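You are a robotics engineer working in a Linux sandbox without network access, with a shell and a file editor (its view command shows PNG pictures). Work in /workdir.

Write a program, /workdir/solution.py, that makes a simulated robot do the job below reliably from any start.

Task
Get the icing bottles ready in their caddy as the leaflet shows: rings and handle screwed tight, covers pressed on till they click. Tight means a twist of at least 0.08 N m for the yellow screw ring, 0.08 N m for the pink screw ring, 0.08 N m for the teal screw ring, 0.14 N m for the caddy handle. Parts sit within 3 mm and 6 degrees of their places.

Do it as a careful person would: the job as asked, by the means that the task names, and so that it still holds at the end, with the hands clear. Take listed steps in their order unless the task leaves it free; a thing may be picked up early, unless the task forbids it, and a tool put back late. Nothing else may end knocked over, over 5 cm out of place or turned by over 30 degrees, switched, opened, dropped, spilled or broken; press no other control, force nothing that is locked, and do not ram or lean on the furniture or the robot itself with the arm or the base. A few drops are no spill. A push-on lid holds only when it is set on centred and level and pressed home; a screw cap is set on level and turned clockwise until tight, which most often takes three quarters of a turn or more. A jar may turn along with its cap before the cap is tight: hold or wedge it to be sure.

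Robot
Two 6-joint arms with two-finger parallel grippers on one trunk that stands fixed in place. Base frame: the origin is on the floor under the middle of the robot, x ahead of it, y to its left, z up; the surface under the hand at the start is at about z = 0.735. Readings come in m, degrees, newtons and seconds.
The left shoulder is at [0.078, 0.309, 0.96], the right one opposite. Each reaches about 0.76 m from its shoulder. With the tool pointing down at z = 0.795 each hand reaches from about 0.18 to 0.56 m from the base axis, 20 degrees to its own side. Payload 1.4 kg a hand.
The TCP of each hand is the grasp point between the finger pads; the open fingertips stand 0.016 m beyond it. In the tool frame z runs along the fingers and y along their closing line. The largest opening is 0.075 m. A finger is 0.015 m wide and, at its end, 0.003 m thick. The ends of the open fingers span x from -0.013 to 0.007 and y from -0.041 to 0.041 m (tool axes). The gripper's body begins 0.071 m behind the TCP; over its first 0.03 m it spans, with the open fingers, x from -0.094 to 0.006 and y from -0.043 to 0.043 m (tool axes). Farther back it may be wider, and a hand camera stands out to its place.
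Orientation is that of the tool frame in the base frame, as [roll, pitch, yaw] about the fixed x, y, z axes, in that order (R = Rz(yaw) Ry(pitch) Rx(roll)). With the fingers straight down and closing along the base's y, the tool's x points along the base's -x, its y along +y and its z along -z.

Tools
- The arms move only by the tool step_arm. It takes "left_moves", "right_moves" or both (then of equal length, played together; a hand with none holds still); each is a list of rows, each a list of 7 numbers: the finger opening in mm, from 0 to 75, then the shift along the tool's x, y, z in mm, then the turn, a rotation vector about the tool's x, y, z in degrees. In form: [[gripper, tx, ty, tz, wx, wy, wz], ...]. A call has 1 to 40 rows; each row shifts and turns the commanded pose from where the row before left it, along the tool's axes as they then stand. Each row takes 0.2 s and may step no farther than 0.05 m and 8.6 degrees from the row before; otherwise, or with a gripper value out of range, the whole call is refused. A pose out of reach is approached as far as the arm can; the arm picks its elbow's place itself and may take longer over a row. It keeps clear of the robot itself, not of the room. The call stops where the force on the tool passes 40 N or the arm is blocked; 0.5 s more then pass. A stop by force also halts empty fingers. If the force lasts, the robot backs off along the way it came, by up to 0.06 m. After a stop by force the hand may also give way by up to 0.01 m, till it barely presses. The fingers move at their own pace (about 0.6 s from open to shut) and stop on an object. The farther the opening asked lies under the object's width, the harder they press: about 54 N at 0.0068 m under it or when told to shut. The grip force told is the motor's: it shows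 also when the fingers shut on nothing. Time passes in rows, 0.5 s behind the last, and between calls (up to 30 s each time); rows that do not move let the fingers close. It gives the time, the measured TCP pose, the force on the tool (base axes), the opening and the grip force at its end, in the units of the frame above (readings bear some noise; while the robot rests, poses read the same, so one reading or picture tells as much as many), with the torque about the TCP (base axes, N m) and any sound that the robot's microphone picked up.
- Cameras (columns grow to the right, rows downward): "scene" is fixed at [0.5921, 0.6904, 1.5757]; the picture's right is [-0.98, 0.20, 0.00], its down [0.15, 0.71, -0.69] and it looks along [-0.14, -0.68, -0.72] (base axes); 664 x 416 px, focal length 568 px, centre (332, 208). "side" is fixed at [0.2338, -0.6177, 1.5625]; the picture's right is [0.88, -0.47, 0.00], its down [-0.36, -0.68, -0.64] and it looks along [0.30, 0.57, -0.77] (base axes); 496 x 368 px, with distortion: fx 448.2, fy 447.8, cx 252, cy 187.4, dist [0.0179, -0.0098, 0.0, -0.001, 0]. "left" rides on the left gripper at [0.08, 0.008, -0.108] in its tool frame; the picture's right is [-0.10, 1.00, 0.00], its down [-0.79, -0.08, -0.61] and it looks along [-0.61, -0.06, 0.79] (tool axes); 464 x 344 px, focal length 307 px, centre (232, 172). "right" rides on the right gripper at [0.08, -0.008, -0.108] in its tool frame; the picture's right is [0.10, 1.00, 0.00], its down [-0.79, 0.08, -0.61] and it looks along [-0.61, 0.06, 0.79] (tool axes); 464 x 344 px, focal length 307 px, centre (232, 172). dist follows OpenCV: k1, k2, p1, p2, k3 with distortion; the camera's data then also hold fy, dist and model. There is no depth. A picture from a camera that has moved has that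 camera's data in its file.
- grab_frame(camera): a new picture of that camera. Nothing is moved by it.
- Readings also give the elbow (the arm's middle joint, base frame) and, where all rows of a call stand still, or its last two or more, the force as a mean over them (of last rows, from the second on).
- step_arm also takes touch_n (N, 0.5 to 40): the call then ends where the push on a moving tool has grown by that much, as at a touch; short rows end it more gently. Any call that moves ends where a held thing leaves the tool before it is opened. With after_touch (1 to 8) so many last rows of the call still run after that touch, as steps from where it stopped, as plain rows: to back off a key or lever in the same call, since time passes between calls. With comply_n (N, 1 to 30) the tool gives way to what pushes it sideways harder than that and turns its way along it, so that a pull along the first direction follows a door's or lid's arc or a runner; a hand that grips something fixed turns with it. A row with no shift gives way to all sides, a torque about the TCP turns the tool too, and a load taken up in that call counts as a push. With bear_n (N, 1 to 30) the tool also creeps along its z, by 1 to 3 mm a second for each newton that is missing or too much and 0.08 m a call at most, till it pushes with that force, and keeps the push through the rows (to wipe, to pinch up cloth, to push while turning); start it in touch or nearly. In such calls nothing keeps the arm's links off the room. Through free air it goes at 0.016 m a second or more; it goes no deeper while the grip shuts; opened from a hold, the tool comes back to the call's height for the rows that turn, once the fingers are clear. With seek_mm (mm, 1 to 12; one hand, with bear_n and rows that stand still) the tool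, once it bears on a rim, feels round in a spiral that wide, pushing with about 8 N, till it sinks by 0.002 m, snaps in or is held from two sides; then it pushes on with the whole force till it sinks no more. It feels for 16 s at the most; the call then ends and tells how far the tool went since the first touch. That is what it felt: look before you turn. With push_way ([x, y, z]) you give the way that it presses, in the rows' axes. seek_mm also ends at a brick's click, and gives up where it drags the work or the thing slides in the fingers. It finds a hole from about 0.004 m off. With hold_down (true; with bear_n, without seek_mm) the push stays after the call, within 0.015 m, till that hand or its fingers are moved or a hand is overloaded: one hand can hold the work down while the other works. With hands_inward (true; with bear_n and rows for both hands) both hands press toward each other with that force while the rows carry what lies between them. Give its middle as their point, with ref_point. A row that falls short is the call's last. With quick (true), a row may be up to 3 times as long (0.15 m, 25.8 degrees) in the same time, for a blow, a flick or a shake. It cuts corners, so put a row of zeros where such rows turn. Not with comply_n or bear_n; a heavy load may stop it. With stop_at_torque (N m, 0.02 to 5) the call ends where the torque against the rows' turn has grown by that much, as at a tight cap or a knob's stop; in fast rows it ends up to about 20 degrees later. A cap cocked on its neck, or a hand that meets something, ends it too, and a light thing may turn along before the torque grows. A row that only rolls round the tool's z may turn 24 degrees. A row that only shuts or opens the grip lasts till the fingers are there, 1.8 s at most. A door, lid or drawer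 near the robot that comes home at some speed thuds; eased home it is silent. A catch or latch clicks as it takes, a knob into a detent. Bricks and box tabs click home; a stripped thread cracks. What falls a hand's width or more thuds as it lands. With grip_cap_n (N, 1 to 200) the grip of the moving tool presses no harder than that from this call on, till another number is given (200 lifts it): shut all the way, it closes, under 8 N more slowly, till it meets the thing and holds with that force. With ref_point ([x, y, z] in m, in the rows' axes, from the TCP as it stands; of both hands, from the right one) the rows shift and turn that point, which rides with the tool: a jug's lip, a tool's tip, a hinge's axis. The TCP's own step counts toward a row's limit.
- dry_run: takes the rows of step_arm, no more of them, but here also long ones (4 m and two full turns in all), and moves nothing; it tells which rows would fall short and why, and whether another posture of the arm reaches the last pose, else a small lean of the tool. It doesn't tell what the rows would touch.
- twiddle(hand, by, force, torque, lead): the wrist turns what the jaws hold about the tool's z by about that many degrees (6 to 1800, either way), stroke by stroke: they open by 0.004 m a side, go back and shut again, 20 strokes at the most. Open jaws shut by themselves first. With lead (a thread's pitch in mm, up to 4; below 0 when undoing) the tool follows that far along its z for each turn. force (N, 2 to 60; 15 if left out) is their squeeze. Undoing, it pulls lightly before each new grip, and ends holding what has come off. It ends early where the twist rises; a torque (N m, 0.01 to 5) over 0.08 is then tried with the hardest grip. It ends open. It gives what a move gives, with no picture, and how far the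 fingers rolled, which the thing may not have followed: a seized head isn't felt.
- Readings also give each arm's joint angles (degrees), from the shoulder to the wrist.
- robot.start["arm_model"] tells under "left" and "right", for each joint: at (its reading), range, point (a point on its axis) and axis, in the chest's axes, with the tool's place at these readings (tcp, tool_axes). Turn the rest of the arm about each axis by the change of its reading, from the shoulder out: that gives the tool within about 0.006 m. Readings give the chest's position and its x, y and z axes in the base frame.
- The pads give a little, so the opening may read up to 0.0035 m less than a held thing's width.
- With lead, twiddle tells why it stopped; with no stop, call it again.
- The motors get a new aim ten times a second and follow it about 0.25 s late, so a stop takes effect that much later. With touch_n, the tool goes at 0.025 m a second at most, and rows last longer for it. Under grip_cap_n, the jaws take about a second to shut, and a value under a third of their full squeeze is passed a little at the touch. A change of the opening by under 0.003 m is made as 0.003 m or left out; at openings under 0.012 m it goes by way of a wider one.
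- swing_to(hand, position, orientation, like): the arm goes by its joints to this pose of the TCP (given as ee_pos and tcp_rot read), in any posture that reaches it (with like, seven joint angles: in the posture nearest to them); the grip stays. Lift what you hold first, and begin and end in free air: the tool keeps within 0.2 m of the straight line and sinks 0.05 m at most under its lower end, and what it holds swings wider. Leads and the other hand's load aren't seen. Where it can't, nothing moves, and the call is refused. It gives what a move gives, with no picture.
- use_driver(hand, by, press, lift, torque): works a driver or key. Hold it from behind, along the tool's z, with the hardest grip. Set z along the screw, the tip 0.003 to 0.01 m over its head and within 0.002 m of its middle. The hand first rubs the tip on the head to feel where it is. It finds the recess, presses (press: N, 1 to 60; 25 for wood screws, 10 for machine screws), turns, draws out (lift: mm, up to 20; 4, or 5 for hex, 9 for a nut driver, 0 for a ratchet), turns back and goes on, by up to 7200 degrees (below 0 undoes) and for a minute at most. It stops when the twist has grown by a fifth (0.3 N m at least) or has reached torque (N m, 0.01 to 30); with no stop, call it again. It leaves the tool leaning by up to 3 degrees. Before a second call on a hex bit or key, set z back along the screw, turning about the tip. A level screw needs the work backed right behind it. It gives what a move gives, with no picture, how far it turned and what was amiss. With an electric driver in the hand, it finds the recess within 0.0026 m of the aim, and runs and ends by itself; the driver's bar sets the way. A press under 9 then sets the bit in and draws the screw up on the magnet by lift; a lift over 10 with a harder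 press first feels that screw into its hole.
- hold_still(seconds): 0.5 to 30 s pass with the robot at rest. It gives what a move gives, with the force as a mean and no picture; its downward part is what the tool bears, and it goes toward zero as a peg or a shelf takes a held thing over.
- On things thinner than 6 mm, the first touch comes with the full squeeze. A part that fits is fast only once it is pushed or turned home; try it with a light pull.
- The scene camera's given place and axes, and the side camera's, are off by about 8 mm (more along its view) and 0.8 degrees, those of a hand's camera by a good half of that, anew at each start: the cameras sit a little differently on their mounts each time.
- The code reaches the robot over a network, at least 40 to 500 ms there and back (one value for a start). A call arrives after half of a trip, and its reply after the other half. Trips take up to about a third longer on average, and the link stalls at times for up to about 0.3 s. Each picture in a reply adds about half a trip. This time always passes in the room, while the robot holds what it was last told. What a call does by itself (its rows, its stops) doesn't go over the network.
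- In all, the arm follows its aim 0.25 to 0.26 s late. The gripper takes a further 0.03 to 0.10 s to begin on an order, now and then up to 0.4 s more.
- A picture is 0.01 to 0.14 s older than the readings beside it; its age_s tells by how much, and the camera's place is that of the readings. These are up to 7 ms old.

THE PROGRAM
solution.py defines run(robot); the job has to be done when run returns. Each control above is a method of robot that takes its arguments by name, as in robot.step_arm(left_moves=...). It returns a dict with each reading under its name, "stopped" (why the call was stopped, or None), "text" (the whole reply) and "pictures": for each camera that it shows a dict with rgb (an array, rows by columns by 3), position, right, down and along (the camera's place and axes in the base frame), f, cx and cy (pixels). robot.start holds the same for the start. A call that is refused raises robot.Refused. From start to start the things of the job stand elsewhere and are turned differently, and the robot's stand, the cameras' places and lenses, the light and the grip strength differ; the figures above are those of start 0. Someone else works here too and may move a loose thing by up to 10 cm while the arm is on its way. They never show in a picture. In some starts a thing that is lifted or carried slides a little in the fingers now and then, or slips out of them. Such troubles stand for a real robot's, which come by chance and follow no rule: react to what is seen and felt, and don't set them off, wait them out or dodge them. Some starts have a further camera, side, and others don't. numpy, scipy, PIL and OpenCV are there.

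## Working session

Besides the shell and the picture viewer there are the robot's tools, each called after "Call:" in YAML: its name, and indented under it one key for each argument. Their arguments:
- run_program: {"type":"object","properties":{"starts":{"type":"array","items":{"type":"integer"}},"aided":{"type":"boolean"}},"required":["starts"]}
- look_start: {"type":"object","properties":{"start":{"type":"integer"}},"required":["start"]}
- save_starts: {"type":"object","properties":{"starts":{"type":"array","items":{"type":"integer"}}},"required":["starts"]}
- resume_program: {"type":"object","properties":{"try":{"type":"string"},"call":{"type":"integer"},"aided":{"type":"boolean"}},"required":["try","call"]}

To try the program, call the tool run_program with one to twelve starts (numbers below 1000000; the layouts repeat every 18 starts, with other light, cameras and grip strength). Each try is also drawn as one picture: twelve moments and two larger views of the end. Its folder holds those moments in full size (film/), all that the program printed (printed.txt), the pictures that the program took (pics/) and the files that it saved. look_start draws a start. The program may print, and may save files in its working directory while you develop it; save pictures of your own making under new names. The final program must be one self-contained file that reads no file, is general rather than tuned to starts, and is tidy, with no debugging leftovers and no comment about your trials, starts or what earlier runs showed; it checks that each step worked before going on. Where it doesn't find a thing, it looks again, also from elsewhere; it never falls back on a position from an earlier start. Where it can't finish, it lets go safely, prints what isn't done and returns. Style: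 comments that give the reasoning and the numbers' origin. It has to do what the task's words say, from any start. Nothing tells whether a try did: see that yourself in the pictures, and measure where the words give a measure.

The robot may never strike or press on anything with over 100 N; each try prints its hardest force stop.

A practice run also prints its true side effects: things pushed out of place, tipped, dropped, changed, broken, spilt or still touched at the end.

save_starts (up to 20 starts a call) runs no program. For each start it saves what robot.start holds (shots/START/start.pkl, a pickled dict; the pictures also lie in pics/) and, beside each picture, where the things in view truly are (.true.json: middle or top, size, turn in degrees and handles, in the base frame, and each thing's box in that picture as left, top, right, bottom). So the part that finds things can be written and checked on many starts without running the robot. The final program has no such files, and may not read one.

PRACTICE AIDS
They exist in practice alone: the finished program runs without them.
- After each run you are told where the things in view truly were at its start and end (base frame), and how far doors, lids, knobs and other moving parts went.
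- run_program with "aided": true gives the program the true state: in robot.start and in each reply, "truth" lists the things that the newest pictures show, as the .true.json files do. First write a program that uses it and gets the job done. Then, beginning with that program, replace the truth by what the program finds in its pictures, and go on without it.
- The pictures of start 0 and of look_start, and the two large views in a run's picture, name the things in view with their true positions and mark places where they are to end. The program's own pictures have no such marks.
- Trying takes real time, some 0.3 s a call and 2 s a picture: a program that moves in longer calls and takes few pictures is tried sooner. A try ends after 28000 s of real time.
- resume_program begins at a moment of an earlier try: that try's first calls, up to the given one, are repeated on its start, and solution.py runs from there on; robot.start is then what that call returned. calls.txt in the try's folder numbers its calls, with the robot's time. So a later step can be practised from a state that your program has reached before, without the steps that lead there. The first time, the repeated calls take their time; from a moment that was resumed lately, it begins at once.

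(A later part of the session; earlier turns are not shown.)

```bash
cd /workdir; cat src/c_arm.py src/g_survey.py
```

```text
# ---------------------------------------------------------------- the hand

FULL_OPENING = 75 * MM
# The point between the pads (mm, tool axes) that is put on a part's axis: well inside the pads for a bottle, and
# 7 to 9 mm above the lowest corner of the fingers for things that are taken close over the table. Toward the end of
# the arm's reach less and less of the fingertips has to do.
DEEP, SHALLOW, TIP, EDGE, BRINK = (-4, 0, 2), (0.5, 0, 9), (2, 0, 13), (3, 0, 15), (4.2, 0, 18.6)
PADS = np.multiply(SHALLOW, MM)
# A finger's outline as (x, thickness, z) in the tool's axes, mm, measured in the hand cameras' pictures.
FINGER_EDGE = [(-56.2, 2.7, -40), (-39.4, 1.55, -22), (-18, 0.1, 1.9), (-4.85, 0, 15.9), (6, 0, 16), (6, 2.8, 16),
               (6.1, 7.55, -11), (6.3, 23.25, -49)]
FINGER_TIP = [(x, t, z) for xs, thick, z in (((-5, 6), 2.8, 16), ((-29.5, 6), 7.6, -11)) for x in xs for t in (0, thick)]
FINGER_ROOT = ([(x, t, -10) for x in (-29, 6.3) for t in (-0.3, 7.9)] + [(6.3, 23.5, -49), (-66, 2, -49)]
               + [(x, t, -72) for x in (-94, 6.3) for t in (-0.3, 23.5)])
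PALM = Piece([(x, y, z) for x in (-94, 7) for y in (-48, 48) for z in (-61, -100)], None)


def hand_shape(opening):
    """The hand as pictures show it, in the tool's frame."""
    shape = [PALM]
    for s in (1, -1):
        edge, tip, root = ((np.array(points) + (0, opening / MM / 2, 0)) * (1, s, 1)
                           for points in (FINGER_EDGE[::s], FINGER_TIP, FINGER_ROOT))
        shape += [Piece(edge, "dark", line=True), Piece(tip, "dark"), Piece(root, None)]
    return shape


def camera_mount(side):
    """The hand camera's pose in the tool's frame, as the task gives it."""
    along = unit([-0.6093, 0.0595 * side, 0.7907])
    right = unit(np.cross(along, UP))
    T = shift(0.08, -0.008 * side, -0.108)
    T[:3, :3] = np.column_stack([right, np.cross(along, right), along])
    return T


# For keeping clear of things the hand is a set of balls (x, y, z, radius). A finger is filled row by row:
# (z, x of its back edge, thickness). The palm, wrist and camera are drawn a few mm larger than they are.
FINGER_BALLS = MM * np.array([
    (x, thick / 2, z, thick / 2)
    for z, back, thick in ((14.6, -5, 2.8), (9, -11.5, 4), (2, -18, 5.2), (-5, -24, 6.4), (-12, -30, 8), (-22, -39, 12),
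                           (-35, -51, 17.5), (-49, -68, 23))
    for x in np.linspace(6 - thick / 2, back + thick / 2, math.ceil((6 - back - thick) / max(8.2, 1.2 * thick)) + 1)])
BODY_BALLS = MM * np.array(
    [(x, y, -81, 23) for x in (-74, -44, -14) for y in (-28, 0, 28)]
    + [(x, y, z, 12) for x in (-84, -4) for y in (-38, 38) for z in (-71, -90)]
    + [(-44, 0, z, 36) for z in (-120, -155, -190)]
    + [(x, 0, -120, 14) for x in (10, 35, 60)] + [(87, y, -117, 14) for y in (-7, 7)])


def finger_balls(opening):
    return np.vstack([(FINGER_BALLS + (0, opening / 2, 0, 0)) * (1, s, 1, 1) for s in (1, -1)])


def carried(T, balls):
    """Where a pose takes a set of balls."""
    points = apply(T, balls[:, :3])
    return np.concatenate([points, np.broadcast_to(balls[:, 3:], points.shape[:-1] + (1,))], -1)


def arm_balls(chain, q):
    """Balls that cover the arm from the elbow to the palm."""
    frames = chain.links(q)
    forearm = np.array([(x, 0, 0.06, 0.045) for x in (0.02, 0.08, 0.135, 0.19, 0.245)])
    wrist = np.array([(0, 0, -0.04, 0.04), (0, 0, -0.074, 0.04)])
    return np.concatenate([carried(frames[2], forearm), carried(frames[3], wrist), carried(frames[6], BODY_BALLS)], -2)


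# ---------------------------------------------------------------- moving one arm

# Friction lets each joint rest anywhere within a band about its command, and a moving joint trails at the band's edge.
# The band's middle and half width, from commands set against readings: a constant part, and a part per N m of load.
BAND_MIDDLE = np.radians([(0, -0.16, -0.12, -0.05, 0, 0), (0, -0.014, 0, 0.16, 0, 0)])
BAND = np.radians([(0.45, 0.51, 1.12, 1.13, 1.05, 0.84), (0, 0.128, 0, 0.29, 0, 0)])
# N m per radian of lag, from the forces read at known lags.
STIFFNESS = np.array([80.0, 80, 80, 10, 10, 10])
# Behind the motor, whose angle is read, each link has some play and sags under its weight (rad per N m).
PLAY = np.radians([0.185, 0.08, 0.015, 0.04, 0.135, 0.08])
SAG = np.radians([0, 0.066, 0.083, 0.344, 0.14, 0])
# Each link's frame, weight (N) and centre, estimated for an arm of this size; only their product with SAG matters.
LINK_WEIGHTS = ((1, 13.7, (0, 0, 0.13)), (2, 9.8, (0.12, 0, 0.05)), (3, 4.4, (0, 0, -0.05)), (4, 3.9, (0, 0, -0.01)),
                (5, 5.9, (-0.005, 0, -0.08)))
# A little under the 0.05 m and 8.6 degrees that a row may have.
ROW_SHIFT, ROW_TURN = 45 * MM, 8.2 * DEG


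def weight_torques(chain, q):
    """The torque that the links' weight puts on each joint."""
    frames, twists = chain.links(q), chain.twists(q)
    torque = np.zeros(6)
    for k, weight, centre in LINK_WEIGHTS:
        torque[:k + 1] += (twists.T @ np.r_[-UP, np.cross(apply(frames[k], centre), -UP)])[:k + 1] * weight
    return torque


def stretch(chain, q):
    """How far the wrist is from the arm's upright axis, in units of 0.33 m."""
    return norm((chain.links(q)[3] - chain.base)[..., :2, 3]) / 0.33


def paced(chain, path, speed=1.0):
    """One posture a row along a path, starting gently and ending slowly so that no joint coasts past its aim."""
    frames = chain.links(path)
    steps = step_of(inv(frames[6][:-1]) @ frames[6][1:])
    joint_steps = np.abs(np.diff(path, axis=0)) / (10 * DEG)
    # A stretched arm has more inertia and swings on after a stop, so its big joints go slower.
    big = np.maximum(norm(np.diff(frames[3][:, :3, 3], axis=0)) / ROW_SHIFT, joint_steps[:, :PITCH].max(1) / 1.5)
    rows = np.max([norm(steps[:, :3]) / ROW_SHIFT, norm(steps[:, 3:]) / ROW_TURN, joint_steps.max(1),
                   big * stretch(chain, path[1:]) ** 2 * min(1, 1.5 * speed)], 0)
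    run = np.r_[0, np.cumsum(rows + 1e-9)]
    for n in range(1, 400):
        k = np.arange(n)
        strides = np.minimum(0.9 * speed, np.minimum(0.3 * 2.0 ** np.minimum(k, 9), 0.04 * 2.3 ** np.minimum(k[::-1], 9)))
        if strides.sum() >= run[-1]:
            break
    at = np.cumsum(strides) / strides.sum() * run[-1]
    return np.column_stack([np.interp(at, run, joint) for joint in path.T])


class Arm:
    """One arm, steered joint by joint. q and T are the posture and the tool's pose as they truly are, not as read.

    command is the pose that the robot was last told, and sure whether that is known exactly. load is the held part,
    and by_tips tells that it was taken with the very ends of the fingers.
    goal is the posture last set out for, and bad_goals are those at which the present step has gone wrong.
    """

    def __init__(self, robot, hand, side):
        self.robot, self.hand, self.side = robot, hand, side
        self.chain, self.plain = TrueChain(side), Chain(side)
        # The task puts the hand cameras off by a good half of 8 mm (more along the view) and 0.8 degrees.
        self.camera, self.gain = Frame(camera_mount(side), mm=(3, 3, 6), deg=0.4), np.ones(3)
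        self.play, self.more_lag = np.zeros(6), np.zeros((2, 6))
        self.opening, self.load, self.load_width, self.sure, self.stopped = FULL_OPENING, None, 0.0, False, False
        self.by_tips, self.partner, self.goal, self.bad_goals = False, None, None, []
        self.take_in(robot.start, np.eye(4))
        self.command = self.plain.fk(self.read)

    def take_in(self, reply, fix, reversal=None):
        """Note a reply. fix: what pictures added to the pose. reversal: reading and play where each joint turned back."""
        self.reply, self.width = reply, reply[self.hand + "_width"]
        T = shift(*reply[self.hand + "_ee_pos"])
        T[:3, :3] = Rotation.from_euler("xyz", reply[self.hand + "_tcp_rot"], degrees=True).as_matrix()
        self.read = self.plain.ik(T)
        if reversal is not None:
            self.play = np.clip(reversal[1] - (self.read - reversal[0]), -PLAY, PLAY)
        self.q = self.read + self.play + SAG * weight_torques(self.plain, self.read)
        self.tool = Frame(np.eye(4), Posture(self.chain, self.q), hand_shape(self.width), mm=1.0, deg=0.15)
        self.tool.local = fix
        if self.load:
            self.load.parent.parent = self.tool

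    @property
    def T(self):
        return self.tool.T

    @property
    def in_hand(self):
        """The held part's pose in the tool's frame."""
        return self.load.parent.local @ self.load.local

    def send(self, goals, **options):
        """Command tool poses, one a row. Rows are relative and the robot rounds them, so their rounded sum is kept."""
        rows = []
        for goal in goals:
            step = step_of(inv(self.command) @ goal)
            for left in range(max(1, math.ceil(max(norm(step[:3]) / 0.049, norm(step[3:]) / (8.5 * DEG)))), 0, -1):
                step = step_of(inv(self.command) @ goal) / left
                row = np.r_[(step[:3] / MM).round(1), (step[3:] / DEG).round(2)]
                rows.append([self.opening / MM] + row.tolist())
                self.command = self.command @ nudge(row * np.repeat([MM, DEG], 3))
        for first in range(0, len(rows), 40):
            try:
                reply = self.robot.step_arm(**{self.hand + "_moves": rows[first:first + 40]}, **options)
            except self.robot.Refused as refusal:
                self.stopped = True
                self.finish(self.robot.hold_still(seconds=0.5), None)
                raise Trouble(f"a move was refused: {refusal}")
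            self.stopped = bool(reply["stopped"]) or "out of reach" in reply["text"]
            if self.stopped:
                break
        return reply

    def finish(self, reply, reversal):
        """Note the reply that ended a move."""
        self.take_in(reply, self.tool.local, reversal)
        if self.stopped:
            # A stop moves the commands of both hands to about where they are.
            self.partner.take_in(reply, self.partner.tool.local)
            for arm in (self, self.partner):
                arm.command, arm.sure = arm.plain.fk(arm.read), False

    def drive(self, postures, bear=0.0, learn=False, **options):
        """Go through postures, one a row, each joint commanded ahead by its lag. Returns whether nothing stopped it.

        bear is a downward force (N), for all rows or for each. With learn, what each joint ends short by is added to its lag.
        """
        if not self.sure:
            self.pin_command()
        q, read, play, way = self.q, self.read, self.play, np.zeros(6)
        reversal, commands = np.array([read, play]), []
        point = apply(inv(self.T), self.load.middle) if self.load else PADS
        lifts = (self.load.weight if self.load else 0) - np.broadcast_to(bear, len(postures))
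        for goal, lift in zip(postures, lifts):
            # Starting or reversing a joint costs more error than a thirtieth of a degree gains.
            asked = ((goal - q) * way > 0) | (np.abs(goal - q) > 0.03 * DEG)
            new_way = np.where(asked, np.sign(goal - q), way)
            reversal = np.where(new_way != way, [read, play], reversal)
            way, q, play = new_way, np.where(asked, goal, q), np.where(asked, -PLAY * new_way, play)
            torque = weight_torques(self.plain, q)
            read = q - SAG * torque - play
            middle = read + BAND_MIDDLE[0] + BAND_MIDDLE[1] * torque
            middle += lift * self.plain.jacobian(q, apply(self.plain.fk(q), point))[Z] / STIFFNESS
            lag = way * (BAND[0] + BAND[1] * np.abs(torque)) + ((way < 0) * self.more_lag[0] + (way > 0) * self.more_lag[1])
            commands.append(middle + lag)
        # Left at the edge of its band a joint slips on by fits, so the command ends well inside it.
        commands = np.clip(commands + [middle + 0.3 * lag] * 2, LOW + DEG, HIGH - DEG)
        commands[:, ELBOW] = np.maximum(commands[:, ELBOW], FORE_BEND + 3 * DEG)
        self.finish(self.send(self.plain.fk(commands), **options), reversal)
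        if learn and not self.stopped:
            self.more_lag += np.clip(read - self.read, -0.6 * DEG, 0.6 * DEG) * np.array([way < 0, way > 0])
        return not self.stopped

    def pin_command(self):
        """Command the present posture absolutely, after which the commanded pose is known exactly."""
        T = self.plain.fk(self.read)
        orientation = Rotation.from_matrix(T[:3, :3]).as_euler("xyz", degrees=True)
        try:
            reply = self.robot.swing_to(hand=self.hand, position=T[:3, 3].tolist(), orientation=orientation.tolist(),
                                        like=np.degrees(np.insert(self.read, 2, 0)).tolist())
        except self.robot.Refused:
            return
        self.command, self.sure, self.stopped = T, True, bool(reply["stopped"])
        self.finish(reply, (self.read, self.play))

    def aversion(self, q):
        """A cost for postures that are like one in which the present step has gone wrong."""
        return sum(2.0 * (np.abs(q - bad).max(-1) < 15 * DEG) for bad in self.bad_goals)

    def joints_for(self, T):
        return self.chain.ik(T @ inv(self.tool.local))

    def go(self, poses, speed, **options):
        """Take the tool straight from pose to pose, or as far as the arm reaches."""
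        path = [self.T]
        for T in np.reshape(poses, (-1, 4, 4)):
            step = step_of(inv(path[-1]) @ T)
            n = math.ceil(max(norm(step[:3]) / (10 * MM), norm(step[3:]) / (3 * DEG), 1))
            path += [path[-1] @ nudge(step * k / n) for k in range(1, n + 1)]
        path = self.joints_for(np.array(path))
        path = path[np.cumsum(np.isnan(path).any(1)) == 0]
        return len(path) > 1 and self.drive(paced(self.chain, path, speed), **options)

    def press(self, force):
        """Bear down on what is between the pads, gradually, and ease off again."""
        ramp_up = np.linspace(0, force, 2 + math.ceil(force / 4))[1:]
        forces = np.r_[ramp_up, force, force, ramp_up[::-1], 0]
        return self.drive([self.q] * len(forces), forces)

    def plan_drop(self, goal, point):
        """The turn of each joint that takes a point on the tool to where the goal has it, by shoulder and wrist alone."""
        joints, q = [SHOULDER, PITCH, SWING, ROLL], self.q.copy()
        for _ in range(3):
            T = self.chain.fk(q) @ self.tool.local
            miss = np.r_[apply(goal, point) - apply(T, point), step_of(goal @ inv(T))[5]]
            q[joints] += np.linalg.solve(self.chain.jacobian(q, apply(T, point))[np.ix_([0, 1, 2, 5], joints)], miss)
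        return q - self.q

    def line_up(self, goal, point, tolerance):
        """Set the wrist so that lowering the shoulder alone will take a point on the tool to its goal.

        The big joints move in jumps worth some millimetres. The wrist's land within 0.1 degree after a short run-up.
        """
        way = np.zeros(6)
        for _ in range(6):
            change = self.plan_drop(goal, point) * (np.arange(6) >= PITCH)
            lever = norm(self.chain.jacobian(self.q, apply(self.T, point))[:2].T)
            change *= np.abs(change) * np.maximum(lever, 0.04) > tolerance
            if not change.any():
                return True
            way = np.where(way == 0, np.sign(change), way)
            back = np.where(change == 0, 0, way * np.minimum(way * change - DEG, 0))
            run_up = [back / 2, back, back] * bool(back.any())
            ease = [back + (change - back) * k for k in (0.04, 0.4, 0.75, 0.92, 1)]
            if not self.drive(self.q + np.array(run_up + ease), learn=True):
                break
        return False

    def drop(self, goal, point, **options):
        """Lower the shoulder alone until the point is level with its goal."""
        change = self.plan_drop(goal, point) * (np.arange(6) == SHOULDER)
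        return self.drive(paced(self.chain, self.q + np.array([0 * change, change]), 0.1), **options)

    def settle(self):
        """Wait until the arm has stopped swinging."""
        for _ in range(4):
            before = self.T
            self.take_in(self.robot.hold_still(seconds=0.5), self.tool.local, (self.read, self.play))
            if norm((self.T - before)[:3, 3]) < 0.5 * MM:
                break

    def set_fingers(self, opening, **options):
        self.opening = opening
        self.finish(self.send([self.command] * 3, **options), (self.read, self.play))

    def snap(self):
        """A new picture from this hand's camera."""
        data = self.robot.grab_frame(camera=self.hand)["pictures"][self.hand]
        return Picture(data, Rider(self.camera, self.tool), [self.tool], self.gain)


# ---------------------------------------------------------------- getting to know the robot and the table

# How far each joint may be off its reading (deg). Together they turn the hand by the 2 to 6 degrees that the task states.
JOINT_ERRORS = np.radians([0.6, 0.5, 0.9, 1.8, 1.5, 2.5])
# The leaflet's parts besides the caddy: kind, colour and number. The plainest come first, as they rule out places for the rest.
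KIT = ([("bottle", colour, 1) for colour in POCKETS] + [("brush", None, 1), ("handle", None, 1)]
       + [("ring", colour, 1) for colour in POCKETS] + [("cover", None, 3), ("nozzle", None, 3)])
# The least proof that counts as having found a part: over what glints and other things score, about half of a clear find.
ENOUGH = {"caddy": 0.3, "bottle": 0.2, "brush": 0.17, "handle": 0.25, "ring": 0.33, "cover": 0.33, "nozzle": 0.3}
# The corners of the part of the table that the cameras are pointed at; their pictures take in the rim round it.
SEARCH_AREA = (0.2, -0.5), (0.79, 0.51)
# The mesh of the table's map.
CELL = 4 * MM


def cells_in(low, high, spacing):
    """A mesh of points on the table."""
    return np.column_stack(grid(np.arange(low[X], high[X], spacing), np.arange(low[Y], high[Y], spacing), TABLE_Z))


def in_order(arm, postures):
    """The postures, each time the one nearest to where the arm is."""
    postures = list(postures)
    while postures:
        yield postures.pop(int(np.argmin([np.abs(q - arm.q).max() for q in postures])))


def covering_views(room, cells, count, used=()):
    """For each free arm, postures whose pictures together show the cells well, each from several places and none as in used."""
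    x, y, z, heading, lean = grid(np.arange(0.2, 0.6, 0.05), np.arange(-0.5, 0.51, 0.06), (0.95, 0.99, 1.04),
                                  np.arange(-75, 76, 25) * DEG, np.arange(-40, 21, 15) * DEG)
    options, cameras = [], []
    free = [arm for arm in room.arms if not arm.load]
    for arm in free:
        q = arm.chain.ik(shift(x, y, z) @ leaning(heading, lean))
        q = q[arm.chain.joint_room(q) > 5 * DEG]
        q = q[room.clearance(arm, q) > room.margin]
        options += [(arm, posture) for posture in q]
        cameras.append(arm.chain.fk(q) @ arm.camera.local)
    cameras = np.vstack(cameras)
    eyes, Q = cameras[:, :3, 3], apply(inv(cameras), cells)
    u, v = np.moveaxis(Q[..., :2] / np.maximum(Q[..., 2:], MM) * 307, -1, 0)
    # Shut fingers hide a wedge that begins 40 pixels above the picture's middle.
    worth = (np.abs(u) < 210) & (np.abs(v) < 150) & (np.abs(u) > 0.66 * (v + 65))
    worth = worth * ramp(-norm(Q), -0.55, -0.3) * ramp((eyes[:, Z:] - TABLE_Z) / norm(Q), 0.4, 0.7)
    need, fresh, chosen = np.ones(len(cells)), np.ones(len(eyes)), []
    for eye in used:
        fresh *= 0.5 + 0.5 * ramp(norm(eyes - eye), 0.02, 0.08)
    for _ in range(count):
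        best = (worth @ need ** 2 * fresh).argmax()
        need *= 1 - 0.5 * worth[best]
        fresh *= 0.4 + 0.6 * ramp(norm(eyes - eyes[best]), 0.02, 0.1)
        chosen.append(options[best])
    return {arm: [q for owner, q in chosen if owner is arm] for arm in free}


def look_over(room, cells, count, used=(), finger_pictures=None):
    """Pictures that show the cells. With finger_pictures, a few with the fingers apart are added to that list."""
    pictures = []
    for arm, postures in covering_views(room, cells, count, used).items():
        openings = [] if finger_pictures is None else [60 * MM, 12 * MM, 28 * MM, 44 * MM, FULL_OPENING]
        for q in in_order(arm, postures):
            room.travel(arm, q)
            if openings:
                arm.set_fingers(openings.pop())
                finger_pictures.append((arm.snap(), arm.tool))
            if arm.opening > 0:
                arm.set_fingers(0)
            pictures.append(arm.snap())
    return pictures


def look_round(room, arm, target):
    """Seven pictures of a place from postures that differ as much as they can in every joint."""
    q, eyes = room.views(arm, target, 100, np.arange(0.24, 0.45, 0.03))
    distance = norm(eyes - target)
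    zenith = np.arccos((eyes - target)[:, Z] / distance)
    chosen = []
    for _ in range(7):
        novelty = np.min([np.abs(q - old).sum(1) for old in chosen], 0) if chosen else -2 * zenith
        chosen.append(q[(3 * distance - 0.7 * novelty + 4 * np.maximum(zenith - 55 * DEG, 0)).argmin()])
    pictures = []
    for posture in in_order(arm, chosen):
        room.travel(arm, posture)
        pictures.append(arm.snap())
    return pictures


def caddy_in(pictures):
    """The caddy as the one picture that shows it best has it, or None."""
    found = [entry for pic in pictures for entry in candidates([pic], "caddy", None, [])[:1]]
    score, caddy = max(found, key=lambda entry: entry[0], default=(0, None))
    return caddy if score > ENOUGH["caddy"] else None


def adjust(room, pairs, others, reaches):
    """Fit the arms' and cameras' errors together with the parts' places."""
    for arm in room.arms:
        arm.chain.sigma = JOINT_ERRORS
        arm.camera.expect(2, 0.4)
    support = fit(pairs + room.finger_pairs, others, reaches)
    for arm in room.arms:
        arm.chain.sigma = np.zeros(6)
        arm.camera.expect()
    return support[:len(pairs)]


def sighting(pic, caddy):
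    """The pixel at which the caddy's middle truly shows, from the shift of its outline that best encloses brown."""
    P, N, K = outline(pic, caddy)
    uv, N = pic.project(apply(caddy.T, P[K == 0]))[0], N[K == 0]
    moves = np.column_stack(grid(*[np.arange(-100, 101, 4)] * 2))
    score = sum(np.sign(inset) * shows(pic, "brown", uv - inset * N + moves[:, None]).sum(1) for inset in (-12, -5, 5, 12))
    return pic.project(caddy.middle)[0] + moves[score.argmax()]


def adjust_roughly(room, views, caddy):
    """Bring the caddy's middle to where it shows. The joints may be off by more than a fit to edges can make up."""
    spot, seen = caddy.parent.local, np.array([sighting(pic, caddy) for pic in views])

    def misses(errors):
        for arm, own in zip(room.arms, errors[2:].reshape(2, 6)):
            arm.chain.correct(own * JOINT_ERRORS - arm.chain.zero)
        caddy.parent.local = shift(*errors[:2] * 0.03) @ spot
        # A sighting is good to about 4 pixels, or else quite wrong.
        miss = (np.array([pic.project(caddy.middle)[0] for pic in views]) - seen) / 4
        return np.r_[(miss / (1 + norm(miss)[:, None] ** 2) ** 0.25).ravel(), errors]

    misses(least_squares(misses, np.zeros(14)).x)


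def calibrate(room, pictures):
    """Find the caddy, and from it how each arm's joints are off. Returns the caddy and its pictures."""
    for _ in range(3):
        caddy = caddy_in(pictures[::-1][:30])
        # With no caddy in sight yet, the middle of the table is looked at from all sides.
        target = caddy.middle if caddy else np.r_[WORK_AREA.mean(0), TABLE_Z]
        views = [pic for arm in room.arms for pic in look_round(room, arm, target)]
        caddy, pictures = caddy_in(views), pictures + views
        if caddy:
            adjust_roughly(room, views, caddy)
            adjust_roughly(room, views, caddy)
            caddy = caddy_in(views)
        if caddy:
            caddy.parent.expect((30, 30, 0.3), (0, 0, 8))
            support = adjust(room, [(pic, caddy) for pic in views], (), (20, 14, 10, 6, 6, 3, 2))
            # For each arm, most pictures have to bear the fit out well.
            if np.median(np.reshape([s.mean() if len(s) else 0 for s in support], (2, -1)), 1).min() > 0.27:
                caddy.parent.expect((4, 4, 0.3), (0, 0, 3))
                return caddy, views
    raise Trouble("the caddy was not found")


def best_views(pictures, part, others, count):
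    """The nearest pictures that show a part."""
    seen = [pic for pic in pictures if in_sight(pic, part.middle[None], pic.hiders + [p for p in others if p is not part])[0]]
    return sorted(seen, key=lambda pic: norm(pic.eye - part.middle))[:count]


def find_kit(pictures, caddy):
    """The parts that the pictures show, the names of those they don't, and the places of finds that are in doubt."""
    parts, missing, doubtful = [caddy], [], []
    for kind, colour, count in KIT:
        # Things of another kit lie farther off, so of two likely finds the one nearer to the caddy is preferred.
        found = sorted(((score - max(0, norm(part.middle - caddy.middle) - 0.42), part)
                        for score, part in candidates(pictures, kind, colour, parts)), key=lambda entry: -entry[0])
        scores = [score for score, _ in found] + [0] * (count + 1)
        if scores[count - 1] < 1.25 * max(ENOUGH[kind], scores[count]):
            doubtful += [part.middle for _, part in found[count - 1:count + 1]]
        say('  kit', kind, colour, ' '.join('%.2f' % s for s in scores[:count + 1]))
        taken = [part for score, part in found[:count] if score > ENOUGH[kind]]
        parts += taken
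        missing += [Part(kind, colour).name] * (count - len(taken))
    return parts, missing, doubtful


def map_table(room, pictures):
    """Note where the table is free, and put posts where something stands that is no part of the job."""
    cells = cells_in(*WORK_AREA, CELL)
    shape = len(set(cells[:, X])), len(set(cells[:, Y]))
    bare = np.zeros(len(cells))
    for pic in pictures:
        uv, depth = pic.project(cells)
        bare = np.maximum(bare, shows(pic, "table", uv) * (depth > 0.1) * (depth < 0.7))
    posts = [post for part in room.parts if part.kind != "brush" for post in part.posts]
    under_parts = gap_to_posts(np.column_stack([cells, 0 * bare])[:, None], posts) < 10 * MM
    free = cv2.morphologyEx(((bare > 0.6) | under_parts).reshape(shape).astype(np.uint8), cv2.MORPH_CLOSE, np.ones((3, 3)))
    _, labels, stats, _ = cv2.connectedComponentsWithStats(cv2.morphologyEx(free, cv2.MORPH_OPEN, np.ones((5, 5))))
    free = (labels == 1 + stats[1:, 4].argmax()).astype(np.uint8)
    room.free_table = CELL * cv2.distanceTransform(np.pad(free, 1), cv2.DIST_L2, 5)[1:-1, 1:-1]
    table = cv2.fillConvexPoly(0 * free, cv2.convexHull(cv2.findNonZero(np.uint8(room.free_table > 0.025))), 1)
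    clutter = cv2.morphologyEx(cv2.dilate(table, np.ones((5, 5))) * (1 - free), cv2.MORPH_OPEN, np.ones((3, 3)))
    room.fixtures = []
    for contour in cv2.findContours(clutter, cv2.RETR_EXTERNAL, cv2.CHAIN_APPROX_SIMPLE)[0]:
        corners = WORK_AREA[0] + CELL * cv2.boxPoints(cv2.minAreaRect(contour))[:, ::-1]
        short, long = sorted(corners[[1, 3]] - corners[0], key=norm)
        middle, half = corners.mean(0), (long - unit(long) * norm(short) * 0.8) / 2
        # The leaflets lie behind the far wall. Of the rest the brush's stand is the tallest near the parts, at 36 mm.
        if middle[X] < 0.72:
            room.fixtures.append((*(middle - half), *(middle + half), norm(short) / 2 + CELL / 2, TABLE_Z + 0.038))


def survey(room):
    """Calibrate, find every part and map the table. Returns the names of the parts that weren't found."""
    cells, room.finger_pairs = cells_in(*SEARCH_AREA, 0.03), []
    pictures = look_over(room, cells, 18, finger_pictures=room.finger_pairs)
    for arm in room.arms:
        own = [pic for pic in pictures if pic.frame.frame is arm.camera]
        arm.gain = white_balance(own)
        for pic in own:
            pic.gain = np.float32(arm.gain)
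    fit(room.finger_pairs, reaches=(30, 20, 12, 8, 5, 3, 2))
    caddy, views = calibrate(room, pictures)
    pictures += views
    # What is missing or in doubt is looked for again, from places not yet used.
    for attempt in range(4):
        with held_fast(pic.frame.parent for pic in pictures):
            room.parts, missing, doubtful = find_kit(pictures, caddy)
        if attempt == 3 or not missing and (attempt or not doubtful):
            break
        if doubtful:
            pictures += look_over(room, np.array(doubtful), len(doubtful) + 2, [pic.eye for pic in pictures])
        if missing:
            pictures += look_over(room, cells, 10, [pic.eye for pic in pictures])
    pairs = [(pic, part) for part in room.parts for pic in best_views(pictures, part, room.parts, 14 if part is caddy else 5)]
    adjust(room, pairs, room.parts, (4, 3, 2))
    map_table(room, pictures)
    room.margin = 25 * MM
    return missing
```

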